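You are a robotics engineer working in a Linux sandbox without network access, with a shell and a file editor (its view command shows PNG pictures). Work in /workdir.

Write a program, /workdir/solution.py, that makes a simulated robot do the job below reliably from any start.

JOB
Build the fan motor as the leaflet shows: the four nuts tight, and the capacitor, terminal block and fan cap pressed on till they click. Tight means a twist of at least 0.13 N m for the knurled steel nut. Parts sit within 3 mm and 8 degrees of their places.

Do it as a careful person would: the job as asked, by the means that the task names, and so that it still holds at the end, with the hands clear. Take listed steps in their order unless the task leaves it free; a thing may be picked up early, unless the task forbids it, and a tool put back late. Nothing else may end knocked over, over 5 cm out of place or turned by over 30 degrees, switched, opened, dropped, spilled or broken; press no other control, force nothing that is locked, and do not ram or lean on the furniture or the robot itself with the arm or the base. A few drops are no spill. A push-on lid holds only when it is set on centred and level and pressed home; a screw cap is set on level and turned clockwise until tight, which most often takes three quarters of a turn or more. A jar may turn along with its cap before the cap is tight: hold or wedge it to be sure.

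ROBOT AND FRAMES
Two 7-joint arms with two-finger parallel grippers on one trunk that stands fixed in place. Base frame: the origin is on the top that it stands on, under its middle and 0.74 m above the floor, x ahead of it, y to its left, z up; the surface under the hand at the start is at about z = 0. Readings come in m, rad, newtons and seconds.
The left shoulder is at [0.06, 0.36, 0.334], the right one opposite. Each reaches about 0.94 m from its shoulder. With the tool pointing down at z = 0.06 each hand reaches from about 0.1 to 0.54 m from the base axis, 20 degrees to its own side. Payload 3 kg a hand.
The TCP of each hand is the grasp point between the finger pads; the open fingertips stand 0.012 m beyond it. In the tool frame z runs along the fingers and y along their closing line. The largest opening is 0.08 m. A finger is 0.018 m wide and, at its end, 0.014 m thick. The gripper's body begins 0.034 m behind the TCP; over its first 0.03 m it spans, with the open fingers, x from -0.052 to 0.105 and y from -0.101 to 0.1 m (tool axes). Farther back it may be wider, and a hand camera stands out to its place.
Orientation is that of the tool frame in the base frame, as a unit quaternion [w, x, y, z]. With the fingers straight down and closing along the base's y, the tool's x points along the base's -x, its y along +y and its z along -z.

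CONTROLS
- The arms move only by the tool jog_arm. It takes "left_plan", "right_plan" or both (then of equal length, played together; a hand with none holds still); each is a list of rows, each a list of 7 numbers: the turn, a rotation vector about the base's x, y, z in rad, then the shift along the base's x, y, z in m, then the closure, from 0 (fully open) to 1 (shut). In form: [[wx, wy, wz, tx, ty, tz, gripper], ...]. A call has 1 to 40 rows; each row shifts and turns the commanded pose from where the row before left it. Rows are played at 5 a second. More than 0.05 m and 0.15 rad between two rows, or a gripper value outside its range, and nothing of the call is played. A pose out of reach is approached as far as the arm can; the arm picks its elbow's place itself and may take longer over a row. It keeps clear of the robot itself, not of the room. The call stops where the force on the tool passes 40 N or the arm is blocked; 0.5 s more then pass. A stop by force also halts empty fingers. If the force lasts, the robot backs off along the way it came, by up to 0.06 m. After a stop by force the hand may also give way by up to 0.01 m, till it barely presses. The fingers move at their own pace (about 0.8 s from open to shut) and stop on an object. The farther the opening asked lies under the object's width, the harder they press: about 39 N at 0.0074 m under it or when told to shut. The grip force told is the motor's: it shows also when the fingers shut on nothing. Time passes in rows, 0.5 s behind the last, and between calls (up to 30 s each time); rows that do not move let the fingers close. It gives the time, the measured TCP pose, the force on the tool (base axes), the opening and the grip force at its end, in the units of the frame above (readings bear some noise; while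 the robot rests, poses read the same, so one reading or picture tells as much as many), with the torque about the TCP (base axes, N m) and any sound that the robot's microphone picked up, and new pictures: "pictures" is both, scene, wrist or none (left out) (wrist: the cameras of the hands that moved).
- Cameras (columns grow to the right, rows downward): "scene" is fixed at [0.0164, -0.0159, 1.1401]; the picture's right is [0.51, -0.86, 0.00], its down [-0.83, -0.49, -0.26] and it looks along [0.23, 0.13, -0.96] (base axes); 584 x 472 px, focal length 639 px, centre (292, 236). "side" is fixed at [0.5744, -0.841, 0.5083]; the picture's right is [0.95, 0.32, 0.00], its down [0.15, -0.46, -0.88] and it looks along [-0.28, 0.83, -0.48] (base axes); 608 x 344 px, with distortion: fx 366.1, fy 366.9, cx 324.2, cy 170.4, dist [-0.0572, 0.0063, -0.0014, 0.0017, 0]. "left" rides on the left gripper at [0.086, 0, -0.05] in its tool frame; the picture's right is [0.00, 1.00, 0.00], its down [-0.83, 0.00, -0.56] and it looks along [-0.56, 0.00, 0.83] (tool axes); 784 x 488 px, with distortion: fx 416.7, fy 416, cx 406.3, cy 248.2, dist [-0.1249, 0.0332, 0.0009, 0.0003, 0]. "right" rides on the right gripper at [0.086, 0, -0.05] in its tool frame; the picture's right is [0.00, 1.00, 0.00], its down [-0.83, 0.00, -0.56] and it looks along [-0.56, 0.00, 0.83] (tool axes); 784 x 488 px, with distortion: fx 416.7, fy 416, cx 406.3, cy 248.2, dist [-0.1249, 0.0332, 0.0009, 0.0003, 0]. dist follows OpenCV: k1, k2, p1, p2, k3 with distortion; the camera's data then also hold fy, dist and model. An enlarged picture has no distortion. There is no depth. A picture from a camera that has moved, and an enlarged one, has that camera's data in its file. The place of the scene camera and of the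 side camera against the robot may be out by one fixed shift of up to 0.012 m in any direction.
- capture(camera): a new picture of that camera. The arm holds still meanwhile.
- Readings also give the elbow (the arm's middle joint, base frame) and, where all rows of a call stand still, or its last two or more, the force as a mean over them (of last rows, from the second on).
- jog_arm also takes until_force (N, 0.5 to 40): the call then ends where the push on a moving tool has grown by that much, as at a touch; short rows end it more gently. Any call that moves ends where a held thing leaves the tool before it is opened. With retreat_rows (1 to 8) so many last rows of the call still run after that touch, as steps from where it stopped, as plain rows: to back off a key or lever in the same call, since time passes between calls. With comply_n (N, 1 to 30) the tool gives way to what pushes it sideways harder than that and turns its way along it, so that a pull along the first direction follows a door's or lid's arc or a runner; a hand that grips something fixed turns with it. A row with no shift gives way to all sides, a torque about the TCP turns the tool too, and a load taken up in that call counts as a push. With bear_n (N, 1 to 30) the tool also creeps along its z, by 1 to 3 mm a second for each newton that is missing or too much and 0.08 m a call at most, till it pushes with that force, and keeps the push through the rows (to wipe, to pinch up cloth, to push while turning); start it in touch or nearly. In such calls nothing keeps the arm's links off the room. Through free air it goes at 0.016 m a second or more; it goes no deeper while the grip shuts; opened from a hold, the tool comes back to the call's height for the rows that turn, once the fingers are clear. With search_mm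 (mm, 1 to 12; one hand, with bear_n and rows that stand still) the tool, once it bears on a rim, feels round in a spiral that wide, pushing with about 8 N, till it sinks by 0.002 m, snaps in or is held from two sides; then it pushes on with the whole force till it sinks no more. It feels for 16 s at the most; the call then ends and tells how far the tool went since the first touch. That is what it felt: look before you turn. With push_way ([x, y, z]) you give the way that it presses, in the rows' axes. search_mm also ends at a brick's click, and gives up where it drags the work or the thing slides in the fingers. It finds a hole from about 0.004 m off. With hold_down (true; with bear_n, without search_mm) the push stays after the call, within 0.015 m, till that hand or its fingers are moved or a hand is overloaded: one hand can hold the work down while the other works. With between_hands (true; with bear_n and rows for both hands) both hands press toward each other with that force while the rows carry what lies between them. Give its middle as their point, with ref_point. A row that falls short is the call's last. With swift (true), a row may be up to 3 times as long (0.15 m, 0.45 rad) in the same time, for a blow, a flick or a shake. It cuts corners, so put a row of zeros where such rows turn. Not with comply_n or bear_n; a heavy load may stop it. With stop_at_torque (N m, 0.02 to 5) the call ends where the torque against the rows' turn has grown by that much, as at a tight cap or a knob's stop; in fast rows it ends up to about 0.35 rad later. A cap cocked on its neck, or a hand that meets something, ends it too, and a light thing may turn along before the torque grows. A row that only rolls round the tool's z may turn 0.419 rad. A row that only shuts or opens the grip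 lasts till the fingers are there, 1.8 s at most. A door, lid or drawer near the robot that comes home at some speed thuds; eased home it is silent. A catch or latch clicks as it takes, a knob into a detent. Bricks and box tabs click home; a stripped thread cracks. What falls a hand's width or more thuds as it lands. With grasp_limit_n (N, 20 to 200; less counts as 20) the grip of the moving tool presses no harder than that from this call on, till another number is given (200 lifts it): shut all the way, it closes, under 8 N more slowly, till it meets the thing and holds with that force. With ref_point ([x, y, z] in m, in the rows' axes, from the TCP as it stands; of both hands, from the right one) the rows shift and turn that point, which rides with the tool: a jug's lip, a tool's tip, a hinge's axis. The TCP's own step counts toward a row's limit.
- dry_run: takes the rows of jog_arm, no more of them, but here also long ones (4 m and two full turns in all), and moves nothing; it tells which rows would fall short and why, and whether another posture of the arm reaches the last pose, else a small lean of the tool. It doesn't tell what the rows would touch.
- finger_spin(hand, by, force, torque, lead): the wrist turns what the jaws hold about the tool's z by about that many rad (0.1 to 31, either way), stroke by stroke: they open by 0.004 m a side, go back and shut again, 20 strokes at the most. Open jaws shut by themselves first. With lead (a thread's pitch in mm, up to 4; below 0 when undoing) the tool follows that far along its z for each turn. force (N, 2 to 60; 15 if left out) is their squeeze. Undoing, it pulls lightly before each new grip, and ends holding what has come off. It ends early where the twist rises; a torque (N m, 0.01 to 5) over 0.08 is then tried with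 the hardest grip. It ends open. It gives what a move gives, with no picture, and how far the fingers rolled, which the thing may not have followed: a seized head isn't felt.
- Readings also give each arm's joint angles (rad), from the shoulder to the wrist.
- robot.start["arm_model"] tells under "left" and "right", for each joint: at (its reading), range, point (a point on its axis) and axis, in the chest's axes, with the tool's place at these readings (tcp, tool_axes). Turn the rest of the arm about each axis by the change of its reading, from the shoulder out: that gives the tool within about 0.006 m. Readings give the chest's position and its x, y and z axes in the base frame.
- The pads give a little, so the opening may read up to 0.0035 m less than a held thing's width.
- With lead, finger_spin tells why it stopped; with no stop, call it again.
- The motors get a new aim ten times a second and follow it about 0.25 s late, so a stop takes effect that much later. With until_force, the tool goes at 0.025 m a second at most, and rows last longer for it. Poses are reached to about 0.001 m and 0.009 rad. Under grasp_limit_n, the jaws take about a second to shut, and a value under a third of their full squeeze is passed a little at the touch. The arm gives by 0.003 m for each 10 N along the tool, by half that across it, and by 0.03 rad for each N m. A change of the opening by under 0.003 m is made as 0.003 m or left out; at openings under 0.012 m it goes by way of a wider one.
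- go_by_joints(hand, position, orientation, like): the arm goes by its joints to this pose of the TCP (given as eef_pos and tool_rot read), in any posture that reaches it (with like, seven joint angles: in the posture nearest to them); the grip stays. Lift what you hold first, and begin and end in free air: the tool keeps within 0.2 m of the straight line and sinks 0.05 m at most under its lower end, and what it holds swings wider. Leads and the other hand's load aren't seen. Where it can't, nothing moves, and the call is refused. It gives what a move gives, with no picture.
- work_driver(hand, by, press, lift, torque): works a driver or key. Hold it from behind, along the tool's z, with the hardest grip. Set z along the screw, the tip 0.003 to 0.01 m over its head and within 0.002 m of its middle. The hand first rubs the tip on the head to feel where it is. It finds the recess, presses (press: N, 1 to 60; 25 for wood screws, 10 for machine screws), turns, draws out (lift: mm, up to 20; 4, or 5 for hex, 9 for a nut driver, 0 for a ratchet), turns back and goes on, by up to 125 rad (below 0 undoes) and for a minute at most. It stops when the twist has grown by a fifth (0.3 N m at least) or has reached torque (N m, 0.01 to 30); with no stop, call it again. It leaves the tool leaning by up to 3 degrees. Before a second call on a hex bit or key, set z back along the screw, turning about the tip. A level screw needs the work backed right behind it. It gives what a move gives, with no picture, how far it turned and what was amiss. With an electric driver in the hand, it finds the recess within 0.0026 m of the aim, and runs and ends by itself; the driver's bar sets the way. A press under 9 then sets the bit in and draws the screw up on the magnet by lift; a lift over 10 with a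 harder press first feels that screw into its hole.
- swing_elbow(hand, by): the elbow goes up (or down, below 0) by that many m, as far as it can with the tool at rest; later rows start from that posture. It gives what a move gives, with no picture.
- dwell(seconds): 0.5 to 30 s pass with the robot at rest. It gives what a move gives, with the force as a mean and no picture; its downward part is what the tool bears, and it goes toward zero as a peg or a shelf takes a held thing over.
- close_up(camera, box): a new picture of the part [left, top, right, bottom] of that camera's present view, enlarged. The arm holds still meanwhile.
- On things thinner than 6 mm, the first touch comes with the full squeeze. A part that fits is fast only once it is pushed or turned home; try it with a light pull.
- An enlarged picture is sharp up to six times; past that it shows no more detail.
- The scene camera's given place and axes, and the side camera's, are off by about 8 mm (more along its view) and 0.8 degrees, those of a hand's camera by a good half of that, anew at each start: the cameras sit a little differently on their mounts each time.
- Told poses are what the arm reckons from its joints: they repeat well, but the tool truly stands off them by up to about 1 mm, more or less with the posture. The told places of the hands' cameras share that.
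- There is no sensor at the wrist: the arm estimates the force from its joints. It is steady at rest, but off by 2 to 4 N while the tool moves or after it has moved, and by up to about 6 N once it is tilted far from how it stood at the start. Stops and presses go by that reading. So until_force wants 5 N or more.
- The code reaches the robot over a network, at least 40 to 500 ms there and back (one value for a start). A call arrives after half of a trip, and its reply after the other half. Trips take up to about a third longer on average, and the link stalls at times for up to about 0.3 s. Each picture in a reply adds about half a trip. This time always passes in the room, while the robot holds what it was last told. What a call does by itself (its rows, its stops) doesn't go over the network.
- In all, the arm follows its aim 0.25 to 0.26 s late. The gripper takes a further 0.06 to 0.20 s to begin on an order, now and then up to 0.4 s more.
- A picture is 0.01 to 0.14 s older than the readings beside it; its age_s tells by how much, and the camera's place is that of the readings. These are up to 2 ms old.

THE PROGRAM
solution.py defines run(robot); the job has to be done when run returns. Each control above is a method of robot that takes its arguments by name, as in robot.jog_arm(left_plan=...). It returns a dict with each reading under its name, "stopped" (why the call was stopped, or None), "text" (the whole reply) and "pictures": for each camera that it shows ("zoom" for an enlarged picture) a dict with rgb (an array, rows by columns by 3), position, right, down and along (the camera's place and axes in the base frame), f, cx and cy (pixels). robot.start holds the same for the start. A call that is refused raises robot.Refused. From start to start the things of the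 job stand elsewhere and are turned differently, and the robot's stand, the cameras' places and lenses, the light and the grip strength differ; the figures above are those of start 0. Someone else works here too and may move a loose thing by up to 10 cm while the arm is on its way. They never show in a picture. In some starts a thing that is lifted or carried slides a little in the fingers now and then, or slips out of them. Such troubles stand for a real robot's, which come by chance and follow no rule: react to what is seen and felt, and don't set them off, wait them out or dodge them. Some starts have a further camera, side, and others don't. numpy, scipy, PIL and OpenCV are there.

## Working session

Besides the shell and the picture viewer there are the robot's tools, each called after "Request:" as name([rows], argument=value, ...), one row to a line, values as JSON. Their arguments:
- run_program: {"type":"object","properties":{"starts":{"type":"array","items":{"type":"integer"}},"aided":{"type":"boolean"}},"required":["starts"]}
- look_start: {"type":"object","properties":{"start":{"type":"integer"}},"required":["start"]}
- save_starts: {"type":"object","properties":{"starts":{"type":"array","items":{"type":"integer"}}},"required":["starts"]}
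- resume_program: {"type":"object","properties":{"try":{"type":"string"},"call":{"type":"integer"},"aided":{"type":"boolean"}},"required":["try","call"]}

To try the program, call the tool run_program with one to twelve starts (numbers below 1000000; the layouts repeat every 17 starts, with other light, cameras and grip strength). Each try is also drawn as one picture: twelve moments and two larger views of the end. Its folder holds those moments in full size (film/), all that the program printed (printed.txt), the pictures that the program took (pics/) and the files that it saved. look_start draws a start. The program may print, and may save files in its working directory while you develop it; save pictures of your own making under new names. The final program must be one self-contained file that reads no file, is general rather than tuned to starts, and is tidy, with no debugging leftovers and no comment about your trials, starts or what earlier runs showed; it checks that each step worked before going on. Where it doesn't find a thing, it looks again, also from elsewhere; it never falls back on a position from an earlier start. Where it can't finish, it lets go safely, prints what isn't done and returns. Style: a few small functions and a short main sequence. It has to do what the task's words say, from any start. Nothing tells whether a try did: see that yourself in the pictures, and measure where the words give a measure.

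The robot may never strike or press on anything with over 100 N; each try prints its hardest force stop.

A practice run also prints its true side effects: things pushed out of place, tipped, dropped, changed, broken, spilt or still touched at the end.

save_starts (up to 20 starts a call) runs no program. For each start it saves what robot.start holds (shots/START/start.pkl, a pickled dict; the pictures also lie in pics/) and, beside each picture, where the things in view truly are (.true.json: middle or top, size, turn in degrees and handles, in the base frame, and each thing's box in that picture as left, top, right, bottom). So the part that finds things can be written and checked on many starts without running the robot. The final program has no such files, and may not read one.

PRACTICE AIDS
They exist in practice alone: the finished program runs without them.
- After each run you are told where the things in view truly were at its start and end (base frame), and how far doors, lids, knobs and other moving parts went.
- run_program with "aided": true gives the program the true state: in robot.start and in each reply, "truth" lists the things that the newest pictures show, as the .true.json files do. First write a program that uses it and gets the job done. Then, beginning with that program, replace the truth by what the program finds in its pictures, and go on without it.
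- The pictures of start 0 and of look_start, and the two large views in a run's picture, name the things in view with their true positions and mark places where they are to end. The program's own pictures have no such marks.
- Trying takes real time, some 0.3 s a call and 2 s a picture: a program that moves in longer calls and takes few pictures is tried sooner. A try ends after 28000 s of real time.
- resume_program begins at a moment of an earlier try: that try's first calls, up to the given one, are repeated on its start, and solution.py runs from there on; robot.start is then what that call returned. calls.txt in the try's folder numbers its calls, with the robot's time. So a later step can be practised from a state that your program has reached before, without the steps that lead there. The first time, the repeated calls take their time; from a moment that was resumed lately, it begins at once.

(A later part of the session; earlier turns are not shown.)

Request:
run_program(starts=[51,52,53,55,56,57,58,59,61,62,63,66], aided=true)

```text
start 51: the program ran to its end; ended at 1320 s after 591 calls; force stops 0; side effects: none; picture: runs/032_start51/film.png
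truly, at the start (base frame, m): motor base middle [0.358, 0.075, 0.041], turned -84.0 degrees; ball bearing middle [0.334, 0.37, 0.017], turned -88.0 degrees; ball bearing middle [0.337, 0.29, 0.017], turned -88.0 degrees; small wound stator middle [0.492, 0.456, 0.027], turned -51.0 degrees; rotor middle [0.266, 0.526, 0.052], turned 149.0 degrees; distance sleeve middle [0.252, 0.417, 0.034], turned -88.0 degrees; distance sleeve middle [0.255, 0.357, 0.034], turned -88.0 degrees; distance sleeve middle [0.257, 0.297, 0.034], turned -88.0 degrees; distance sleeve middle [0.259, 0.237, 0.034], turned -88.0 degrees; end shield middle [0.435, -0.121, 0.015], turned -90.0 degrees; white fan middle [0.337, -0.405, 0.008], turned 139.0 degrees; knurled steel nut middle [0.327, -0.27, 0.013], turned 160.0 degrees; knurled steel nut middle [0.254, -0.024, 0.007], turned 136.0 degrees; knurled steel nut middle [0.213, 0.055, 0.007], turned 13.0 degrees; knurled steel nut middle [0.265, -0.278, 0.013], turned -90.0 degrees; capacitor middle [0.095, -0.129, 0.013], turned -46.0 degrees
truly, at the end (base frame, m): motor base middle [0.358, 0.075, 0.041], turned -84.0 degrees; ball bearing middle [0.354, 0.11, 0.021], turned 162.0 degrees; ball bearing middle [0.354, 0.11, 0.082], turned -90.0 degrees; small wound stator middle [0.354, 0.11, 0.041], turned -85.0 degrees; rotor middle [0.354, 0.11, 0.067], turned 92.0 degrees; distance sleeve middle [0.323, 0.073, 0.04], turned -133.0 degrees; distance sleeve middle [0.384, 0.147, 0.04], turned -16.0 degrees; distance sleeve middle [0.392, 0.08, 0.04], turned 102.0 degrees; distance sleeve middle [0.317, 0.141, 0.04], turned -100.0 degrees; end shield middle [0.354, 0.11, 0.076], turned -84.0 degrees; white fan middle [0.353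, 0.11, 0.102], turned -155.0 degrees; knurled steel nut middle [0.384, 0.147, 0.079], turned 165.0 degrees; knurled steel nut middle [0.391, 0.08, 0.079], turned 104.0 degrees; knurled steel nut middle [0.317, 0.14, 0.079], turned -65.0 degrees; knurled steel nut middle [0.324, 0.073, 0.079], turned -102.0 degrees; capacitor middle [0.388, 0.016, 0.037], turned -127.0 degrees
The fan motor is built.
calls 591 cpu 165 | 283: the bearing stands proud

start 52: the program ran to its end; ended at 1221 s after 438 calls; force stops 0; side effects: fm nut is still touched; picture: runs/032_start52/film.png
truly, at the start (base frame, m): motor base middle [0.29, 0.049, 0.041], turned -82.0 degrees; ball bearing middle [0.286, 0.335, 0.017], turned -94.0 degrees; ball bearing middle [0.28, 0.256, 0.017], turned -94.0 degrees; small wound stator middle [0.429, 0.372, 0.029], turned -103.0 degrees; rotor middle [0.41, -0.022, 0.052], turned -126.0 degrees; distance sleeve middle [0.209, 0.391, 0.034], turned -94.0 degrees; distance sleeve middle [0.205, 0.331, 0.034], turned -94.0 degrees; distance sleeve middle [0.201, 0.271, 0.034], turned -94.0 degrees; distance sleeve middle [0.197, 0.211, 0.034], turned -94.0 degrees; end shield middle [0.383, -0.152, 0.015], turned -90.0 degrees; white fan middle [0.333, -0.41, 0.008], turned 110.0 degrees; knurled steel nut middle [0.178, -0.27, 0.007], turned -18.0 degrees; knurled steel nut middle [0.308, -0.115, 0.013], turned 128.0 degrees; knurled steel nut middle [0.058, -0.212, 0.007], turned -13.0 degrees; knurled steel nut middle [0.215, -0.31, 0.013], turned -90.0 degrees; capacitor middle [0.129, 0.003, 0.013], turned -141.0 degrees
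truly, at the end (base frame, m): motor base middle [0.29, 0.05, 0.041], turned -81.0 degrees; ball bearing middle [0.284, 0.084, 0.082], turned 9.0 degrees; ball bearing middle [0.284, 0.084, 0.021], turned -10.0 degrees; small wound stator middle [0.284, 0.084, 0.041], turned 179.0 degrees; distance sleeve middle [0.256, 0.045, 0.04], turned -148.0 degrees; distance sleeve middle [0.313, 0.124, 0.04], turned -29.0 degrees; distance sleeve middle [0.323, 0.056, 0.04], turned -66.0 degrees; distance sleeve middle [0.246, 0.113, 0.04], turned -112.0 degrees; end shield middle [0.284, 0.084, 0.076], turned -81.0 degrees; white fan middle [0.333, -0.41, 0.008], turned 110.0 degrees; knurled steel nut middle [0.429, 0.452, 0.24], turned 150.0 degrees; knurled steel nut middle [0.245, 0.113, 0.079], turned 171.0 degrees; knurled steel nut middle [0.058, -0.212, 0.007], turned -13.0 degrees; capacitor middle [0.129, 0.003, 0.013], turned -141.0 degrees; green terminal block middle [0.238, -0.19, 0.013], turned 28.0 degrees; red fan cap middle [0.149, -0.134, 0.007], turned 126.0 degrees
Stopped: out of the left arm's reach. Not fitted: nut, nut, block, capacitor, fan, cap.
While standing clear: out of the left arm's reach.
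calls 438 cpu 219 | 298: the bearing stands proud; 352: the nut is not where it was; 357: the nut is gone from its place; 435: out of the left arm's reach

start 53: the program ran to its end; ended at 1593 s after 596 calls; force stops 0; side effects: none; picture: runs/032_start53/film.png
truly, at the start (base frame, m): motor base middle [0.36, 0.09, 0.041], turned -98.0 degrees; ball bearing middle [0.35, 0.385, 0.017], turned -90.0 degrees; ball bearing middle [0.35, 0.305, 0.017], turned -90.0 degrees; small wound stator middle [0.394, 0.563, 0.023], turned 147.0 degrees; rotor middle [0.547, 0.369, 0.052], turned -83.0 degrees; distance sleeve middle [0.27, 0.375, 0.034], turned -90.0 degrees; distance sleeve middle [0.27, 0.315, 0.034], turned -90.0 degrees; distance sleeve middle [0.27, 0.255, 0.034], turned -90.0 degrees; end shield middle [0.421, -0.118, 0.015], turned 78.0 degrees; white fan middle [0.423, -0.291, 0.014], turned 134.0 degrees; knurled steel nut middle [0.227, 0.135, 0.007], turned 74.0 degrees; knurled steel nut middle [0.307, -0.274, 0.013], turned 29.0 degrees; knurled steel nut middle [0.17, -0.18, 0.007], turned -167.0 degrees; knurled steel nut middle [0.265, -0.26, 0.013], turned -90.0 degrees; capacitor middle [0.214, -0.16, 0.012], turned -174.0 degrees; green terminal block middle [0.266, -0.202, 0.013], turned -136.0 degrees
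truly, at the end (base frame, m): motor base middle [0.359, 0.09, 0.041], turned -98.0 degrees; ball bearing middle [0.365, 0.124, 0.082], turned -141.0 degrees; ball bearing middle [0.364, 0.125, 0.021], turned -15.0 degrees; small wound stator middle [0.364, 0.125, 0.041], turned 112.0 degrees; rotor middle [0.364, 0.125, 0.067], turned -110.0 degrees; distance sleeve middle [0.403, 0.153, 0.04], turned 172.0 degrees; distance sleeve middle [0.325, 0.096, 0.04], turned -68.0 degrees; distance sleeve middle [0.393, 0.086, 0.04], turned 112.0 degrees; distance sleeve middle [0.335, 0.164, 0.04], turned -92.0 degrees; end shield middle [0.364, 0.124, 0.076], turned 82.0 degrees; white fan middle [0.363, 0.124, 0.102], turned -178.0 degrees; knurled steel nut middle [0.335, 0.163, 0.079], turned 8.0 degrees; knurled steel nut middle [0.393, 0.087, 0.079], turned 5.0 degrees; knurled steel nut middle [0.326, 0.096, 0.079], turned 145.0 degrees; knurled steel nut middle [0.403, 0.154, 0.079], turned -96.0 degrees; capacitor middle [0.374, 0.025, 0.037], turned 10.0 degrees
The fan motor is built.
calls 596 cpu 182 |

start 55: the program ran to its end; ended at 1370 s after 571 calls; force stops 0; side effects: none; picture: runs/032_start55/film.png
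truly, at the start (base frame, m): motor base middle [0.27, 0.09, 0.041], turned -95.0 degrees; ball bearing middle [0.286, 0.382, 0.017], turned -88.0 degrees; ball bearing middle [0.289, 0.302, 0.017], turned -88.0 degrees; small wound stator middle [0.391, 0.145, 0.023], turned 111.0 degrees; rotor middle [0.356, 0.238, 0.058], turned -54.0 degrees; distance sleeve middle [0.205, 0.43, 0.034], turned -88.0 degrees; distance sleeve middle [0.206, 0.37, 0.034], turned -88.0 degrees; distance sleeve middle [0.208, 0.31, 0.034], turned -88.0 degrees; distance sleeve middle [0.21, 0.25, 0.034], turned -88.0 degrees; end shield middle [0.385, -0.066, 0.015], turned 97.0 degrees; white fan middle [0.257, -0.379, 0.008], turned 159.0 degrees; knurled steel nut middle [0.166, 0.072, 0.007], turned 19.0 degrees; knurled steel nut middle [0.306, -0.099, 0.013], turned -102.0 degrees; knurled steel nut middle [0.177, -0.22, 0.007], turned 91.0 degrees; knurled steel nut middle [0.215, -0.26, 0.013], turned -90.0 degrees; capacitor middle [0.262, -0.135, 0.019], turned -76.0 degrees
truly, at the end (base frame, m): motor base middle [0.269, 0.09, 0.041], turned -95.0 degrees; ball bearing middle [0.272, 0.125, 0.082], turned 98.0 degrees; ball bearing middle [0.272, 0.125, 0.021], turned 112.0 degrees; small wound stator middle [0.272, 0.125, 0.041], turned 130.0 degrees; rotor middle [0.272, 0.125, 0.067], turned -47.0 degrees; distance sleeve middle [0.236, 0.094, 0.04], turned 151.0 degrees; distance sleeve middle [0.309, 0.156, 0.04], turned -24.0 degrees; distance sleeve middle [0.303, 0.088, 0.04], turned -69.0 degrees; distance sleeve middle [0.241, 0.162, 0.04], turned -123.0 degrees; end shield middle [0.272, 0.125, 0.076], turned 85.0 degrees; white fan middle [0.257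, -0.379, 0.008], turned 159.0 degrees; knurled steel nut middle [0.241, 0.162, 0.079], turned 4.0 degrees; knurled steel nut middle [0.303, 0.088, 0.079], turned -91.0 degrees; knurled steel nut middle [0.235, 0.094, 0.079], turned -16.0 degrees; knurled steel nut middle [0.309, 0.156, 0.079], turned -64.0 degrees; capacitor middle [0.261, -0.138, 0.019], turned -118.0 degrees
Stopped: the block is out of reach. Not fitted: block, capacitor, fan, cap.
calls 571 cpu 232 | 500: the right hand fell short; 504: the right hand fell short; 516: the block is out of reach; 519: the block is out of reach; 522: the block is out of reach; 525: the block is out of reach; 528: the block is out of reach; 531: the block is out of reach; 534: the block is out of reach; 537: the block is out of reach; 540: the block is out of reach; 543: the block is out of reach; 546: the block is out of reach; 549: the block is out of reach; 552: the block is out of reach; 555: the block is out of reach; 558: the block is out of reach; 561: the block is out of reach; 564: the block is out of reach

start 56: the program ran to its end; ended at 1458 s after 609 calls; force stops 0; side effects: none; picture: runs/032_start56/film.png
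truly, at the start (base frame, m): motor base middle [0.29, -0.01, 0.041], turned -90.0 degrees; ball bearing middle [0.299, 0.293, 0.017], turned -93.0 degrees; ball bearing middle [0.294, 0.213, 0.017], turned -93.0 degrees; small wound stator middle [0.412, 0.079, 0.023], turned -7.0 degrees; rotor middle [0.412, 0.273, 0.058], turned -41.0 degrees; distance sleeve middle [0.222, 0.347, 0.034], turned -93.0 degrees; distance sleeve middle [0.218, 0.287, 0.034], turned -93.0 degrees; distance sleeve middle [0.215, 0.227, 0.034], turned -93.0 degrees; distance sleeve middle [0.212, 0.167, 0.034], turned -93.0 degrees; end shield middle [0.404, -0.067, 0.009], turned 80.0 degrees; white fan middle [0.363, -0.464, 0.008], turned 84.0 degrees; knurled steel nut middle [0.199, -0.111, 0.007], turned -134.0 degrees; knurled steel nut middle [0.199, 0.002, 0.007], turned -142.0 degrees; knurled steel nut middle [0.353, -0.326, 0.013], turned -70.0 degrees; knurled steel nut middle [0.215, -0.36, 0.013], turned -90.0 degrees; capacitor middle [0.103, -0.173, 0.013], turned -42.0 degrees
truly, at the end (base frame, m): motor base middle [0.29, -0.009, 0.041], turned -90.0 degrees; ball bearing middle [0.29, 0.026, 0.082], turned -140.0 degrees; ball bearing middle [0.29, 0.026, 0.021], turned -110.0 degrees; small wound stator middle [0.29, 0.026, 0.041], turned -2.0 degrees; rotor middle [0.29, 0.026, 0.067], turned -86.0 degrees; distance sleeve middle [0.256, -0.008, 0.04], turned 147.0 degrees; distance sleeve middle [0.324, 0.059, 0.04], turned -169.0 degrees; distance sleeve middle [0.324, -0.008, 0.04], turned 102.0 degrees; distance sleeve middle [0.257, 0.06, 0.04], turned -73.0 degrees; end shield middle [0.29, 0.026, 0.076], turned 90.0 degrees; white fan middle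 [0.289, 0.028, 0.102], turned 126.0 degrees; knurled steel nut middle [0.324, -0.008, 0.079], turned -114.0 degrees; knurled steel nut middle [0.256, 0.06, 0.079], turned 155.0 degrees; knurled steel nut middle [0.324, 0.06, 0.079], turned -54.0 degrees; knurled steel nut middle [0.256, -0.008, 0.079], turned -173.0 degrees; capacitor middle [0.314, -0.071, 0.037], turned 46.0 degrees
The fan motor is built.
calls 609 cpu 157 | 558: the fingers missed the fan

start 57: the program ran to its end; ended at 1339 s after 544 calls; force stops 0; side effects: none; picture: runs/032_start57/film.png
truly, at the start (base frame, m): motor base middle [0.29, 0.09, 0.041], turned -90.0 degrees; ball bearing middle [0.288, 0.377, 0.017], turned -85.0 degrees; ball bearing middle [0.295, 0.298, 0.017], turned -85.0 degrees; small wound stator middle [0.447, 0.426, 0.027], turned 92.0 degrees; rotor middle [0.37, 0.358, 0.058], turned -162.0 degrees; distance sleeve middle [0.204, 0.421, 0.034], turned -85.0 degrees; distance sleeve middle [0.21, 0.361, 0.034], turned -85.0 degrees; distance sleeve middle [0.215, 0.301, 0.034], turned -85.0 degrees; distance sleeve middle [0.22, 0.241, 0.034], turned -85.0 degrees; end shield middle [0.411, -0.035, 0.014], turned 91.0 degrees; white fan middle [0.385, -0.241, 0.014], turned -90.0 degrees; knurled steel nut middle [0.129, -0.216, 0.007], turned -135.0 degrees; knurled steel nut middle [0.29, -0.234, 0.013], turned -161.0 degrees; knurled steel nut middle [0.152, 0.025, 0.007], turned 16.0 degrees; knurled steel nut middle [0.217, -0.262, 0.013], turned -90.0 degrees; capacitor middle [0.176, 0.151, 0.013], turned -56.0 degrees
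truly, at the end (base frame, m): motor base middle [0.289, 0.09, 0.041], turned -90.0 degrees; ball bearing middle [0.289, 0.125, 0.021], turned 49.0 degrees; ball bearing middle [0.289, 0.125, 0.082], turned -102.0 degrees; small wound stator middle [0.289, 0.125, 0.041], turned 29.0 degrees; rotor middle [0.289, 0.125, 0.067], turned -168.0 degrees; distance sleeve middle [0.255, 0.091, 0.04], turned 107.0 degrees; distance sleeve middle [0.323, 0.159, 0.04], turned -28.0 degrees; distance sleeve middle [0.323, 0.091, 0.04], turned -70.0 degrees; distance sleeve middle [0.255, 0.159, 0.04], turned -100.0 degrees; end shield middle [0.289, 0.125, 0.076], turned 90.0 degrees; white fan middle [0.385, -0.241, 0.014], turned -90.0 degrees; knurled steel nut middle [0.255, 0.091, 0.079], turned -110.0 degrees; knurled steel nut middle [0.323, 0.091, 0.079], turned -163.0 degrees; knurled steel nut middle [0.255, 0.159, 0.079], turned -16.0 degrees; knurled steel nut middle [0.323, 0.159, 0.079], turned 134.0 degrees; capacitor middle [0.176, 0.151, 0.013], turned -56.0 degrees
Stopped: the block is out of reach. Not fitted: block, capacitor, fan, cap.
calls 544 cpu 199 | 477: a part slipped out of the fingers; 485: the block is out of reach; 488: the block is out of reach; 491: the block is out of reach; 494: the block is out of reach; 497: the block is out of reach; 500: the block is out of reach; 503: the block is out of reach; 506: the block is out of reach; 509: the block is out of reach; 512: the block is out of reach; 515: the block is out of reach; 518: the block is out of reach; 521: the block is out of reach; 524: the block is out of reach; 527: the block is out of reach; 530: the block is out of reach; 533: the block is out of reach; 536: the block is out of reach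; 539: the block is out of reach

start 58: the program ran to its end; ended at 1778 s after 798 calls; force stops 0; side effects: none; picture: runs/032_start58/film.png
truly, at the start (base frame, m): motor base middle [0.366, -0.097, 0.041], turned -96.0 degrees; ball bearing middle [0.35, 0.185, 0.017], turned -90.0 degrees; ball bearing middle [0.35, 0.105, 0.017], turned -90.0 degrees; small wound stator middle [0.156, -0.002, 0.023], turned -155.0 degrees; rotor middle [0.135, 0.072, 0.052], turned -10.0 degrees; distance sleeve middle [0.27, 0.235, 0.034], turned -90.0 degrees; distance sleeve middle [0.27, 0.175, 0.034], turned -90.0 degrees; distance sleeve middle [0.27, 0.115, 0.034], turned -90.0 degrees; distance sleeve middle [0.27, 0.055, 0.034], turned -90.0 degrees; end shield middle [0.441, -0.473, 0.015], turned -3.0 degrees; white fan middle [0.232, -0.576, 0.008], turned -2.0 degrees; knurled steel nut middle [0.246, -0.13, 0.007], turned -18.0 degrees; knurled steel nut middle [0.275, -0.368, 0.013], turned -170.0 degrees; knurled steel nut middle [0.117, -0.226, 0.007], turned -75.0 degrees; knurled steel nut middle [0.271, -0.454, 0.013], turned -90.0 degrees; capacitor middle [0.127, -0.496, 0.013], turned 165.0 degrees
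truly, at the end (base frame, m): motor base middle [0.365, -0.096, 0.041], turned -96.0 degrees; ball bearing middle [0.369, -0.062, 0.082], turned 104.0 degrees; ball bearing middle [0.369, -0.061, 0.021], turned -76.0 degrees; small wound stator middle [0.369, -0.061, 0.041], turned -142.0 degrees; rotor middle [0.369, -0.061, 0.067], turned -42.0 degrees; distance sleeve middle [0.331, -0.091, 0.04], turned 50.0 degrees; distance sleeve middle [0.406, -0.031, 0.04], turned 123.0 degrees; distance sleeve middle [0.399, -0.099, 0.04], turned 105.0 degrees; distance sleeve middle [0.338, -0.024, 0.04], turned 174.0 degrees; end shield middle [0.369, -0.062, 0.076], turned 84.0 degrees; white fan middle [0.369, -0.063, 0.102], turned -96.0 degrees; knurled steel nut middle [0.339, -0.024, 0.079], turned -53.0 degrees; knurled steel nut middle [0.406, -0.031, 0.079], turned -6.0 degrees; knurled steel nut middle [0.331, -0.092, 0.079], turned -73.0 degrees; knurled steel nut middle [0.399, -0.099, 0.079], turned 12.0 degrees; capacitor middle [0.382, -0.161, 0.037], turned 60.0 degrees
The fan motor is built.
calls 798 cpu 209 | 175: a part slipped out of the fingers; 283: the bearing needs another approach; 676: a part slipped out of the fingers; 737: a part slipped out of the fingers

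start 59: the program ran to its end; ended at 1131 s after 504 calls; force stops 0; side effects: none; picture: runs/032_start59/film.png
truly, at the start (base frame, m): motor base middle [0.362, -0.013, 0.041], turned -87.0 degrees; ball bearing middle [0.329, 0.27, 0.017], turned -91.0 degrees; ball bearing middle [0.327, 0.19, 0.017], turned -91.0 degrees; small wound stator middle [0.311, 0.333, 0.029], turned 99.0 degrees; rotor middle [0.526, 0.378, 0.052], turned 175.0 degrees; distance sleeve middle [0.25, 0.322, 0.034], turned -91.0 degrees; distance sleeve middle [0.249, 0.262, 0.034], turned -91.0 degrees; distance sleeve middle [0.247, 0.202, 0.034], turned -91.0 degrees; distance sleeve middle [0.246, 0.142, 0.034], turned -91.0 degrees; end shield middle [0.415, -0.257, 0.015], turned -125.0 degrees; white fan middle [0.444, -0.452, 0.008], turned -149.0 degrees; knurled steel nut middle [0.248, 0.005, 0.007], turned 37.0 degrees; knurled steel nut middle [0.301, -0.289, 0.013], turned 0.0 degrees; knurled steel nut middle [0.165, -0.11, 0.007], turned -128.0 degrees; knurled steel nut middle [0.267, -0.365, 0.013], turned -90.0 degrees; capacitor middle [0.246, -0.183, 0.018], turned 79.0 degrees
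truly, at the end (base frame, m): motor base middle [0.359, -0.012, 0.041], turned -88.0 degrees; ball bearing middle [0.358, 0.023, 0.082], turned -152.0 degrees; ball bearing middle [0.358, 0.023, 0.021], turned -100.0 degrees; small wound stator middle [0.358, 0.023, 0.041], turned -133.0 degrees; rotor middle [0.358, 0.023, 0.067], turned 127.0 degrees; distance sleeve middle [0.325, -0.011, 0.04], turned -90.0 degrees; distance sleeve middle [0.392, 0.058, 0.04], turned -132.0 degrees; distance sleeve middle [0.393, -0.01, 0.04], turned 116.0 degrees; distance sleeve middle [0.324, 0.056, 0.04], turned -47.0 degrees; end shield middle [0.359, 0.023, 0.076], turned -88.0 degrees; white fan middle [0.444, -0.452, 0.008], turned -149.0 degrees; knurled steel nut middle [0.393, -0.01, 0.079], turned -12.0 degrees; knurled steel nut middle [0.391, 0.058, 0.079], turned 27.0 degrees; knurled steel nut middle [0.323, 0.056, 0.079], turned -144.0 degrees; knurled steel nut middle [0.325, -0.012, 0.079], turned -151.0 degrees; capacitor middle [0.246, -0.183, 0.018], turned 79.0 degrees
Stopped: the block is out of reach. Not fitted: block, capacitor, fan, cap.
calls 504 cpu 174 | 445: the block is out of reach; 448: the block is out of reach; 451: the block is out of reach; 454: the block is out of reach; 457: the block is out of reach; 460: the block is out of reach; 463: the block is out of reach; 466: the block is out of reach; 469: the block is out of reach; 472: the block is out of reach; 475: the block is out of reach; 478: the block is out of reach; 481: the block is out of reach; 484: the block is out of reach; 487: the block is out of reach; 490: the block is out of reach; 493: the block is out of reach; 496: the block is out of reach; 499: the block is out of reach

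start 61: the program ran to its end; ended at 1467 s after 666 calls; force stops 0; side effects: none; picture: runs/032_start61/film.png
truly, at the start (base frame, m): motor base middle [0.352, 0.042, 0.041], turned -89.0 degrees; ball bearing middle [0.35, 0.335, 0.017], turned -90.0 degrees; ball bearing middle [0.35, 0.255, 0.017], turned -90.0 degrees; small wound stator middle [0.218, 0.399, 0.027], turned -93.0 degrees; rotor middle [0.151, 0.234, 0.052], turned -128.0 degrees; distance sleeve middle [0.27, 0.385, 0.034], turned -90.0 degrees; distance sleeve middle [0.27, 0.325, 0.034], turned -90.0 degrees; distance sleeve middle [0.27, 0.265, 0.034], turned -90.0 degrees; distance sleeve middle [0.27, 0.205, 0.034], turned -90.0 degrees; end shield middle [0.418, -0.17, 0.015], turned 84.0 degrees; white fan middle [0.37, -0.41, 0.008], turned -166.0 degrees; knurled steel nut middle [0.136, 0.009, 0.007], turned 135.0 degrees; knurled steel nut middle [0.254, 0.08, 0.007], turned -70.0 degrees; knurled steel nut middle [0.262, -0.204, 0.013], turned 142.0 degrees; knurled steel nut middle [0.267, -0.308, 0.013], turned -87.0 degrees; capacitor middle [0.144, -0.229, 0.013], turned -156.0 degrees
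truly, at the end (base frame, m): motor base middle [0.35, 0.042, 0.041], turned -90.0 degrees; ball bearing middle [0.35, 0.077, 0.082], turned -161.0 degrees; ball bearing middle [0.35, 0.077, 0.021], turned -153.0 degrees; small wound stator middle [0.35, 0.077, 0.041], turned -97.0 degrees; rotor middle [0.35, 0.077, 0.067], turned 0.0 degrees; distance sleeve middle [0.316, 0.043, 0.04], turned 25.0 degrees; distance sleeve middle [0.384, 0.111, 0.04], turned 180.0 degrees; distance sleeve middle [0.384, 0.043, 0.04], turned 15.0 degrees; distance sleeve middle [0.316, 0.111, 0.04], turned -169.0 degrees; end shield middle [0.35, 0.077, 0.076], turned 90.0 degrees; white fan middle [0.348, 0.076, 0.102], turned -162.0 degrees; knurled steel nut middle [0.384, 0.112, 0.079], turned 172.0 degrees; knurled steel nut middle [0.316, 0.043, 0.079], turned 15.0 degrees; knurled steel nut middle [0.316, 0.111, 0.079], turned 120.0 degrees; knurled steel nut middle [0.384, 0.044, 0.079], turned -98.0 degrees; capacitor middle [0.375, -0.02, 0.037], turned 161.0 degrees
The fan motor is built.
calls 666 cpu 209 | 100: the stator needs another approach; 341: a part slipped out of the fingers; 599: the capacitor does not go in

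start 62: the program ran to its end; ended at 1296 s after 537 calls; force stops 0; side effects: none; picture: runs/032_start62/film.png
truly, at the start (base frame, m): motor base middle [0.287, 0.11, 0.041], turned -92.0 degrees; ball bearing middle [0.291, 0.388, 0.017], turned -90.0 degrees; ball bearing middle [0.291, 0.308, 0.017], turned -90.0 degrees; small wound stator middle [0.422, 0.475, 0.028], turned -167.0 degrees; rotor middle [0.398, 0.028, 0.052], turned 129.0 degrees; distance sleeve middle [0.211, 0.438, 0.034], turned -90.0 degrees; distance sleeve middle [0.211, 0.378, 0.034], turned -90.0 degrees; distance sleeve middle [0.211, 0.318, 0.034], turned -90.0 degrees; distance sleeve middle [0.211, 0.258, 0.034], turned -90.0 degrees; end shield middle [0.375, -0.065, 0.015], turned 162.0 degrees; white fan middle [0.329, -0.354, 0.008], turned -52.0 degrees; knurled steel nut middle [0.131, 0.135, 0.007], turned 1.0 degrees; knurled steel nut middle [0.157, 0.086, 0.007], turned -179.0 degrees; knurled steel nut middle [0.179, 0.024, 0.007], turned 134.0 degrees; knurled steel nut middle [0.215, -0.26, 0.013], turned -90.0 degrees; capacitor middle [0.132, -0.186, 0.013], turned -36.0 degrees
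truly, at the end (base frame, m): motor base middle [0.287, 0.11, 0.041], turned -92.0 degrees; ball bearing middle [0.289, 0.145, 0.082], turned -6.0 degrees; ball bearing middle [0.289, 0.145, 0.021], turned -62.0 degrees; small wound stator middle [0.288, 0.145, 0.041], turned -147.0 degrees; rotor middle [0.289, 0.145, 0.067], turned 156.0 degrees; distance sleeve middle [0.253, 0.113, 0.04], turned 124.0 degrees; distance sleeve middle [0.323, 0.178, 0.04], turned -36.0 degrees; distance sleeve middle [0.321, 0.111, 0.04], turned -77.0 degrees; distance sleeve middle [0.256, 0.18, 0.04], turned -134.0 degrees; end shield middle [0.288, 0.145, 0.076], turned 178.0 degrees; white fan middle [0.329, -0.354, 0.008], turned -52.0 degrees; knurled steel nut middle [0.324, 0.178, 0.079], turned -69.0 degrees; knurled steel nut middle [0.321, 0.11, 0.079], turned 156.0 degrees; knurled steel nut middle [0.256, 0.181, 0.079], turned 79.0 degrees; knurled steel nut middle [0.253, 0.113, 0.079], turned 116.0 degrees; capacitor middle [0.132, -0.186, 0.013], turned -36.0 degrees
Stopped: the block is out of reach. Not fitted: block, capacitor, fan, cap.
calls 537 cpu 214 | 463: a part slipped out of the fingers; 476: the block is out of reach; 479: the block is out of reach; 482: the block is out of reach; 485: the block is out of reach; 488: the block is out of reach; 491: the block is out of reach; 494: the block is out of reach; 497: the block is out of reach; 500: the block is out of reach; 503: the block is out of reach; 506: the block is out of reach; 509: the block is out of reach; 512: the block is out of reach; 515: the block is out of reach; 518: the block is out of reach; 521: the block is out of reach; 524: the block is out of reach; 527: the block is out of reach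; 530: the block is out of reach

start 63: the program ran to its end; ended at 1439 s after 678 calls; force stops 0; side effects: none; picture: runs/032_start63/film.png
truly, at the start (base frame, m): motor base middle [0.344, 0.086, 0.041], turned -90.0 degrees; ball bearing middle [0.35, 0.385, 0.017], turned -90.0 degrees; ball bearing middle [0.35, 0.305, 0.017], turned -90.0 degrees; small wound stator middle [0.54, 0.415, 0.023], turned -161.0 degrees; rotor middle [0.081, 0.224, 0.052], turned 99.0 degrees; distance sleeve middle [0.27, 0.435, 0.034], turned -90.0 degrees; distance sleeve middle [0.27, 0.375, 0.034], turned -90.0 degrees; distance sleeve middle [0.27, 0.315, 0.034], turned -90.0 degrees; distance sleeve middle [0.27, 0.255, 0.034], turned -90.0 degrees; end shield middle [0.461, -0.021, 0.013], turned 1.0 degrees; white fan middle [0.366, -0.329, 0.01], turned -141.0 degrees; knurled steel nut middle [0.309, -0.169, 0.013], turned 174.0 degrees; knurled steel nut middle [0.283, -0.041, 0.013], turned 127.0 degrees; knurled steel nut middle [0.255, 0.014, 0.007], turned -169.0 degrees; knurled steel nut middle [0.265, -0.26, 0.013], turned -90.0 degrees; capacitor middle [0.231, 0.135, 0.013], turned -92.0 degrees
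truly, at the end (base frame, m): motor base middle [0.344, 0.086, 0.041], turned -90.0 degrees; ball bearing middle [0.344, 0.121, 0.082], turned -128.0 degrees; ball bearing middle [0.344, 0.121, 0.021], turned 162.0 degrees; small wound stator middle [0.344, 0.121, 0.041], turned 144.0 degrees; rotor middle [0.343, 0.121, 0.067], turned -161.0 degrees; distance sleeve middle [0.378, 0.155, 0.04], turned 165.0 degrees; distance sleeve middle [0.31, 0.087, 0.04], turned -60.0 degrees; distance sleeve middle [0.378, 0.087, 0.04], turned 105.0 degrees; distance sleeve middle [0.31, 0.155, 0.04], turned -100.0 degrees; end shield middle [0.344, 0.12, 0.076], turned 0.0 degrees; white fan middle [0.345, 0.12, 0.102], turned -20.0 degrees; knurled steel nut middle [0.378, 0.087, 0.079], turned -174.0 degrees; knurled steel nut middle [0.31, 0.155, 0.079], turned 69.0 degrees; knurled steel nut middle [0.31, 0.087, 0.079], turned -175.0 degrees; knurled steel nut middle [0.378, 0.155, 0.079], turned -88.0 degrees; capacitor middle [0.368, 0.024, 0.037], turned -90.0 degrees
The fan motor is built.
calls 678 cpu 210 | 344: the nut is not where it was; 350: the nut is gone from its place

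start 66: the program ran to its end; ended at 1514 s after 711 calls; force stops 0; side effects: none; picture: runs/032_start66/film.png
truly, at the start (base frame, m): motor base middle [0.354, 0.09, 0.041], turned -91.0 degrees; ball bearing middle [0.337, 0.413, 0.017], turned -96.0 degrees; ball bearing middle [0.329, 0.334, 0.017], turned -96.0 degrees; small wound stator middle [0.382, 0.484, 0.029], turned -176.0 degrees; rotor middle [0.61, 0.359, 0.052], turned -141.0 degrees; distance sleeve middle [0.262, 0.471, 0.034], turned -96.0 degrees; distance sleeve middle [0.256, 0.411, 0.034], turned -96.0 degrees; distance sleeve middle [0.251, 0.351, 0.034], turned -96.0 degrees; distance sleeve middle [0.245, 0.292, 0.034], turned -96.0 degrees; end shield middle [0.376, -0.373, 0.009], turned 24.0 degrees; white fan middle [0.458, -0.099, 0.014], turned -1.0 degrees; knurled steel nut middle [0.187, 0.136, 0.007], turned -74.0 degrees; knurled steel nut middle [0.357, -0.207, 0.013], turned -75.0 degrees; knurled steel nut middle [0.221, -0.083, 0.009], turned -90.0 degrees; knurled steel nut middle [0.265, -0.26, 0.013], turned -90.0 degrees; capacitor middle [0.403, -0.24, 0.019], turned -10.0 degrees
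truly, at the end (base frame, m): motor base middle [0.354, 0.093, 0.041], turned -91.0 degrees; ball bearing middle [0.355, 0.129, 0.082], turned -162.0 degrees; ball bearing middle [0.355, 0.129, 0.021], turned -89.0 degrees; small wound stator middle [0.355, 0.128, 0.041], turned 145.0 degrees; rotor middle [0.355, 0.129, 0.067], turned 54.0 degrees; distance sleeve middle [0.389, 0.094, 0.04], turned -33.0 degrees; distance sleeve middle [0.389, 0.162, 0.04], turned 114.0 degrees; distance sleeve middle [0.32, 0.095, 0.04], turned 159.0 degrees; distance sleeve middle [0.321, 0.163, 0.04], turned -123.0 degrees; end shield middle [0.355, 0.128, 0.076], turned 90.0 degrees; white fan middle [0.356, 0.13, 0.102], turned 53.0 degrees; knurled steel nut middle [0.321, 0.163, 0.079], turned -86.0 degrees; knurled steel nut middle [0.388, 0.094, 0.079], turned -82.0 degrees; knurled steel nut middle [0.32, 0.095, 0.079], turned -52.0 degrees; knurled steel nut middle [0.389, 0.162, 0.079], turned -93.0 degrees; capacitor middle [0.377, 0.031, 0.036], turned 23.0 degrees
The fan motor is built.
calls 711 cpu 224 | 663: the cap needs another approach
```

```bash
cd /workdir; for s in 55 57 59 62; do echo == $s; sed -n '/STEP 13/,$p' runs/032_start$s/log.txt | cut -c1-250 | head -34; done
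```

```text
== 55
[457 1192s cpu199 w2509] STEP 13 block
[475 1229s cpu202 w2541] PICK right block [118.23 122.81   8.11] top [ 83.15 142.77 140.  ] tool [ 112.31  126.18   17.74  680.01 2570.15 -171.55] slant [0. 0. 0.] [-0.26 -0.98  1.85  2.16  0.6   1.06  1.73]
[476 1229s cpu202 w2542]   see recognise block fit 0 like 0.91 clear 1.0 [  126.16   118.45     8.1    936.3  -1554.41 -1578.65]  [1.88]
[478 1231s cpu202 w2545]   see refine block fit 0.88 like 0.86 clear 1.0 [  126.5    117.98     7.66   924.43 -1569.02 -1573.34] d [ 0.38 -0.39 -0.51] 
[480 1235s cpu203 w2550]   see refine block fit 0.84 like 0.79 clear 1.0 [  127.24   117.74     6.15   910.18 -1520.17 -1594.16] d [ 0.69 -0.35 -1.07] 
[481 1237s cpu203 w2552]   gripped block 26.0 want 26.4 N 27.9 [ 0.9  0.9 -0.7]
[483 1241s cpu203 w2556] SET right
[483 1241s cpu212 w2568] TROUBLE out of the right arm's reach in build advance set_down reach
[484 1251s cpu212 w2577] SET right
[494 1271s cpu216 w2608]    > REFUSED go_by_joints it found no way there; nothing moved
[496 1273s cpu216 w2610]    > REFUSED go_by_joints it found no way there; nothing moved
[498 1274s cpu216 w2612]    > REFUSED go_by_joints it found no way there; nothing moved
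[499 1276s cpu216 w2613]    > jog_arm  right hand out of reach, approached as far as the arm can: row 2 (row 2: the arm would meet the robot's body; short by 0.011 m and 0.035 rad)
[500 1277s cpu216 w2615]    > jog_arm  right hand out of reach, approached as far as the arm can: row 1 (row 1: the arm would meet the robot's body; short by 0.022 m and 0.052 rad)
[500 1277s cpu216 w2615] TROUBLE the right hand fell short in travel travel travel travel move
[501 1278s cpu216 w2615] SET right
[502 1278s cpu218 w2619]    > REFUSED go_by_joints it found no way there; nothing moved
[503 1280s cpu218 w2620]    > jog_arm  right hand out of reach, approached as far as the arm can: row 1 (row 1: the arm would meet the robot's body; short by 0.025 m and 0.017 rad)
[504 1281s cpu218 w2621]    > jog_arm  right hand out of reach, approached as far as the arm can: row 1 (row 1: the arm would meet the robot's body; short by 0.025 m and 0.017 rad)
[504 1281s cpu218 w2621] TROUBLE the right hand fell short in set_down reach travel move
[505 1282s cpu218 w2622] SET right
[511 1292s cpu219 w2637]   see check_load block fit 0.89 like 0.85 clear 0.96 [ 126.03 -186.95   51.3   100.12  -21.64 -527.92] d [ 0.06 -0.14  0.24] 
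[511 1292s cpu219 w2637]   held block gap 26.0 [    9.76     0.     -18.35   787.63  -787.63 -1423.39] change [ 0.   -0.08  0.    0.   -0.   -0.  ]
[513 1298s cpu219 w2643]    > jog_arm {'until_force': 6} stopped in row 14 (right hand): 
[513 1298s cpu219 w2643]      at [ 129.5 -179.9   19.6] [-0.3  1.4  1.2] [-0.23, 0.08, 0.34] gap 26.0
[516 1303s cpu219 w2647]   set down [ 124.88 -188.22   10.56] [0. 0. 1.]
[516 1303s cpu220 w2647] TROUBLE the block is out of reach in run build advance take_part
[519 1306s cpu221 w2650] TROUBLE the block is out of reach in run build advance take_part
[522 1310s cpu222 w2654] TROUBLE the block is out of reach in run build advance take_part
[525 1313s cpu223 w2657] TROUBLE the block is out of reach in run build advance take_part
[528 1317s cpu223 w2661] TROUBLE the block is out of reach in run build advance take_part
[531 1320s cpu224 w2664] TROUBLE the block is out of reach in run build advance take_part
[534 1324s cpu225 w2667] TROUBLE the block is out of reach in run build advance take_part
[537 1328s cpu226 w2670] TROUBLE the block is out of reach in run build advance take_part
== 57
[442 1172s cpu172 w2417] STEP 13 block
[446 1183s cpu172 w2426] PICK right block [167.7  -99.39   6.94] top [189.91 -81.14 115.  ] tool [  168.34  -106.26    17.1  -2035.2   1855.     525.16] slant [0. 0. 0.] [ 1.36 -0.15 -0.12  2.93  2.09  0.21 -2.48]
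[447 1183s cpu172 w2427]   see recognise block fit 0 like 0.85 clear 1.0 [ 167.65  -90.68    8.26 1558.65   81.93   75.51]  [np.float64(1.74)]
[449 1184s cpu172 w2430]   see refine block fit 0.95 like 0.86 clear 1.0 [ 167.54  -90.19    7.6  1566.68   79.94   76.63] d [-0.12  0.49 -0.73] 
[450 1188s cpu173 w2433]    > jog_arm {'until_force': 8} stopped in row 14 (right hand): 
[450 1188s cpu173 w2433]      at [ 169.5 -106.5   20.9] [-1.5  0.4 -3.1] [0.17, -0.02, 0.17] gap 43.8
[452 1190s cpu173 w2436]   see refine block fit 0.56 like 0.82 clear 1.0 [ 167.44  -89.63    7.19 1568.21   81.76   77.33] d [-0.08  0.56 -0.43] 
[453 1191s cpu173 w2438]   gripped block 25.9 want 26.4 N 32.9 [-1.6  0.4 -1.6]
[455 1195s cpu173 w2442] SET right
[461 1205s cpu173 w2457]   see check_load block fit 0.82 like 0.69 clear 0.98 [  131.79   -37.71    51.48    93.89   -52.7  -1048.06] d [-1.7  -1.37  0.07] 
[461 1205s cpu173 w2457]   held block gap 25.4 [    8.12     0.     -21.94   824.33  -824.33 -1408.9 ] change [ 1.28 -0.34  1.72 -0.38  1.36 -0.04]
[466 1216s cpu173 w2467]   set down [130.27 -38.9   10.46] [-0.  0.  1.]
[470 1228s cpu175 w2478] PICK left block [130.27 -38.9   10.46] top [151.14 -74.59 210.  ] tool [  128.08   -35.16    24.87 -2544.81  1459.84   449.95] slant [0. 0. 0.] [ 1.28  0.05  0.05  2.3   0.11  1.13 -2.92]
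[471 1228s cpu175 w2479]   see recognise block fit 0 like 0.89 clear 1.0 [  129.7    -39.13    -0.17   -14.74   -19.57 -1040.48]  [1.87]
[473 1230s cpu175 w2482]   see refine block fit 0.7 like 0.88 clear 1.0 [  130.17   -39.       0.06   -22.26   -11.57 -1026.22] d [0.57 0.16 0.23] 
[475 1234s cpu175 w2487]   see refine block fit 0.77 like 0.77 clear 1.0 [  130.54   -38.95     0.46    -1.18    -8.27 -1049.53] d [ 0.3  -0.14  0.4 ] 
[476 1236s cpu175 w2488]   gripped block 13.7 want 14.8 N 32.6 [1.  0.1 2.3]
[477 1238s cpu175 w2491]    > jog_arm  stopped in row 8 (left hand): the held thing left the tool; the commanded pose is now the measured one
[477 1238s cpu175 w2491] TROUBLE a part slipped out of the fingers in move slide jog _cmd command
[480 1244s cpu175 w2495] FIND block [131.62 -39.73  70.14]
[483 1250s cpu175 w2502]   cand block 0.50@[ 83. -31.  18.]
[485 1253s cpu176 w2506]   see recognise block fit 0 like 0.72 clear 1.0 [   90.12   -37.85     8.78   816.38 -1714.62 -1666.79]  [np.float64(1.53), np.float64(1.44), np.float64(0.67), 1.65]
[485 1253s cpu177 w2508] TROUBLE the block is out of reach in run build advance take_part
[488 1258s cpu178 w2513] TROUBLE the block is out of reach in run build advance take_part
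[491 1262s cpu180 w2519] TROUBLE the block is out of reach in run build advance take_part
[494 1266s cpu181 w2523] TROUBLE the block is out of reach in run build advance take_part
[497 1271s cpu182 w2527] TROUBLE the block is out of reach in run build advance take_part
[500 1275s cpu183 w2531] TROUBLE the block is out of reach in run build advance take_part
[503 1279s cpu185 w2537] TROUBLE the block is out of reach in run build advance take_part
[506 1284s cpu186 w2541] TROUBLE the block is out of reach in run build advance take_part
[509 1288s cpu187 w2545] TROUBLE the block is out of reach in run build advance take_part
[512 1292s cpu189 w2549] TROUBLE the block is out of reach in run build advance take_part
[515 1296s cpu190 w2553] TROUBLE the block is out of reach in run build advance take_part
[518 1300s cpu191 w2557] TROUBLE the block is out of reach in run build advance take_part
== 59
[410 1005s cpu154 w2387] STEP 13 block
[411 1008s cpu156 w2391] PICK left block [200.41 -22.09   6.41] top [200.81 -21.8  210.  ] tool [ 200.44  -22.07   17.   2994.    948.18   -5.15] slant [0. 0. 0.] [ 1.19 -0.23  0.03  2.68  0.01  0.69 -1.32]
[412 1008s cpu156 w2393]   see recognise block fit 0 like 0.82 clear 1.0 [ 193.7   -26.58    8.63  863.34 1633.58 1665.86]  [1.69]
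[414 1010s cpu156 w2395]   see refine block fit 0.76 like 0.86 clear 1.0 [ 193.59  -26.81    7.96  852.81 1637.94 1659.57] d [-0.12 -0.21 -0.68] 
[416 1014s cpu156 w2399]   see refine block fit 0.44 like 0.73 clear 1.0 [ 193.31  -27.39    6.87  829.6  1651.3  1657.87] d [-0.36 -0.47 -1.11] 
[417 1015s cpu156 w2401]   gripped block 26.2 want 26.4 N 24.9 [0.4 0.1 1.3]
[419 1019s cpu156 w2406] SET left
[422 1027s cpu160 w2421]   see check_load block fit 0.78 like 0.59 clear 0.96 [ 136.51  -55.     57.25 1424.31  799.74  807.17] d [ 0.06 -0.23  0.09] 
[422 1027s cpu160 w2421]   held block gap 26.2 [   10.33     0.     -10.66  1211.53 -1211.53 -1207.7 ] change [ 0.    0.05  0.    0.   -0.    0.  ]
[427 1036s cpu160 w2431]   set down [144.38 -59.8    7.3 ] [-0.  1.  0.]
[428 1038s cpu160 w2432] PICK left block [144.38 -59.8    7.3 ] top [ 216.31 -101.6   210.  ] tool [  150.47   -63.34    17.   -2812.85   757.87   748.28] slant [0. 0. 0.] [ 1.13  0.22  0.01  2.08  0.3   1.29 -2.68]
[429 1038s cpu160 w2434]   see recognise block fit 0 like 0.91 clear 1.0 [ 137.49  -54.83    8.33 1410.71  795.5   815.17]  [1.85]
[431 1040s cpu160 w2437]   see refine block fit 0.92 like 0.86 clear 1.0 [ 136.3   -55.03    7.2  1419.15  803.7   809.21] d [-1.19 -0.2  -1.24] 
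[433 1044s cpu160 w2441]   see refine block fit 0.51 like 0.77 clear 1.0 [ 135.97  -55.08    7.08 1415.38  816.84  811.66] d [-0.28  0.04 -0.15] 
[434 1046s cpu160 w2443]   gripped block 26.0 want 26.4 N 25.2 [-1.5 -1.   0.5]
[436 1050s cpu160 w2447] SET left
[440 1058s cpu161 w2460]   see check_load block fit 0.74 like 0.71 clear 0.95 [  138.65   -55.96    50.34    60.71  -104.15 -2088.26] d [0.07 0.27 0.02] 
[440 1058s cpu161 w2460]   held block gap 26.0 [   10.25     0.     -17.53   824.47  -824.47 -1408.84] change [-0.    0.28  0.    0.    0.   -0.  ]
[442 1063s cpu161 w2465]    > jog_arm {'until_force': 6} stopped in row 15 (left hand): 
[442 1063s cpu161 w2465]      at [144.4 -60.1  19.9] [0.3 0.6 1.8] [-0.19, -0.3, 0.07] gap 26.0
[445 1068s cpu161 w2469]   set down [136.3  -55.11  11.39] [-0.  0.  1.]
[445 1068s cpu162 w2469] TROUBLE the block is out of reach in run build advance take_part
[448 1071s cpu163 w2473] TROUBLE the block is out of reach in run build advance take_part
[451 1074s cpu163 w2476] TROUBLE the block is out of reach in run build advance take_part
[454 1077s cpu164 w2479] TROUBLE the block is out of reach in run build advance take_part
[457 1080s cpu165 w2482] TROUBLE the block is out of reach in run build advance take_part
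[460 1084s cpu165 w2485] TROUBLE the block is out of reach in run build advance take_part
[463 1087s cpu166 w2488] TROUBLE the block is out of reach in run build advance take_part
[466 1090s cpu167 w2491] TROUBLE the block is out of reach in run build advance take_part
[469 1093s cpu167 w2494] TROUBLE the block is out of reach in run build advance take_part
[472 1096s cpu168 w2497] TROUBLE the block is out of reach in run build advance take_part
[475 1100s cpu169 w2500] TROUBLE the block is out of reach in run build advance take_part
[478 1103s cpu169 w2503] TROUBLE the block is out of reach in run build advance take_part
[481 1106s cpu170 w2506] TROUBLE the block is out of reach in run build advance take_part
== 62
[434 1120s cpu174 w2399] STEP 13 block
[436 1126s cpu175 w2404] PICK right block [ 225.87 -292.35   12.91] top [ 228.77 -154.51  210.  ] tool [  226.    -285.95    22.41  1729.1  -1765.84   731.46] slant [0. 0. 0.] [ 0.89 -0.19  0.22  2.65 -0.28  1.43 -0.31]
[437 1126s cpu175 w2405]   see recognise block fit 0 like 0.7 clear 1.0 [ 226.21 -302.38   14.4   -14.46 2194.48 2188.  ]  [1.56]
[439 1128s cpu175 w2408]   see refine block fit 0.85 like 0.6 clear 1.0 [ 226.06 -304.24   13.98   -7.47 2162.02 2196.35] d [-0.   -1.86 -0.22] 
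[441 1132s cpu175 w2412]   see refine block fit 0.62 like 0.6 clear 1.0 [ 226.05 -304.34   13.15   -9.26 2138.56 2216.1 ] d [-0.   -0.11 -0.64] 
[442 1134s cpu175 w2413]   gripped block 26.0 want 26.4 N 44.3 [2.6 1.1 4.4]
[444 1139s cpu175 w2419] SET right
[448 1157s cpu187 w2454]   see check_load block fit 0.81 like 0.72 clear 0.95 [ 128.83  -30.06   55.59 1207.65 1209.17 1211.12] d [-0.2   0.25 -1.27] 
[448 1157s cpu187 w2454]   held block gap 25.9 [  -4.14   -0.    -18.7   586.05  586.05 1490.17] change [ 0.    0.23  0.    0.   -0.    0.  ]
[450 1162s cpu187 w2460]    > jog_arm {'until_force': 6} stopped in row 13 (right hand): 
[450 1162s cpu187 w2460]      at [145.  -29.2  19.6] [3.8 4.  3.1] [-0.35, 0.09, 0.37] gap 25.9
[453 1167s cpu187 w2465]   set down [138.4  -29.04   9.92] [-0.  1. -0.]
[455 1173s cpu187 w2470] PICK right block [138.4  -29.04   9.92] top [220.16 -28.7  210.  ] tool [ 145.45  -29.01   19.52 3034.95    6.42 -807.36] slant [0. 0. 0.] [ 1.05 -0.17 -0.11  2.59  0.45  1.08 -2.48]
[456 1173s cpu188 w2472]   see recognise block fit 0 like 0.93 clear 1.0 [ 130.04  -28.77    7.17 1209.48 1194.65 1221.09]  [1.9]
[458 1176s cpu188 w2475]   see refine block fit 0.75 like 0.88 clear 1.0 [ 128.21  -29.      5.1  1229.61 1202.87 1203.44] d [-1.83 -0.33 -2.27] 
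[460 1180s cpu188 w2480]   see refine block fit 0.39 like 0.73 clear 1.0 [ 128.33  -29.11    5.15 1224.79 1204.46 1205.95] d [ 0.12 -0.08  0.07] 
[461 1182s cpu188 w2482]   gripped block 26.0 want 26.4 N 44.2 [2.8 2.4 1. ]
[463 1185s cpu188 w2486]    > jog_arm  stopped in row 3 (right hand): the held thing left the tool; the commanded pose is now the measured one
[463 1185s cpu188 w2486] TROUBLE a part slipped out of the fingers in move slide jog _cmd command
[466 1190s cpu188 w2489] FIND block [165.66 -29.41 112.61]
[471 1200s cpu188 w2499]   cand block 0.46@[ 21. -66.  10.]
[476 1210s cpu192 w2513]   see recognise block fit 0 like 0.62 clear 1.0 [  25.03  -57.88    7.64 1525.79 -420.48 -425.99]  [np.float64(1.46), 1.45, 1.26, np.float64(0.63), np.float64(0.88), np.float64(1.46), np.float64(0.63), np.float64(0.51), np.fl
[476 1210s cpu194 w2515] TROUBLE the block is out of reach in run build advance take_part
[479 1216s cpu195 w2521] TROUBLE the block is out of reach in run build advance take_part
[482 1221s cpu196 w2525] TROUBLE the block is out of reach in run build advance take_part
[485 1225s cpu197 w2529] TROUBLE the block is out of reach in run build advance take_part
[488 1229s cpu198 w2534] TROUBLE the block is out of reach in run build advance take_part
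[491 1233s cpu200 w2538] TROUBLE the block is out of reach in run build advance take_part
[494 1237s cpu201 w2542] TROUBLE the block is out of reach in run build advance take_part
[497 1241s cpu202 w2546] TROUBLE the block is out of reach in run build advance take_part
[500 1245s cpu203 w2550] TROUBLE the block is out of reach in run build advance take_part
[503 1249s cpu204 w2554] TROUBLE the block is out of reach in run build advance take_part
[506 1253s cpu205 w2559] TROUBLE the block is out of reach in run build advance take_part
[509 1257s cpu207 w2562] TROUBLE the block is out of reach in run build advance take_part
```

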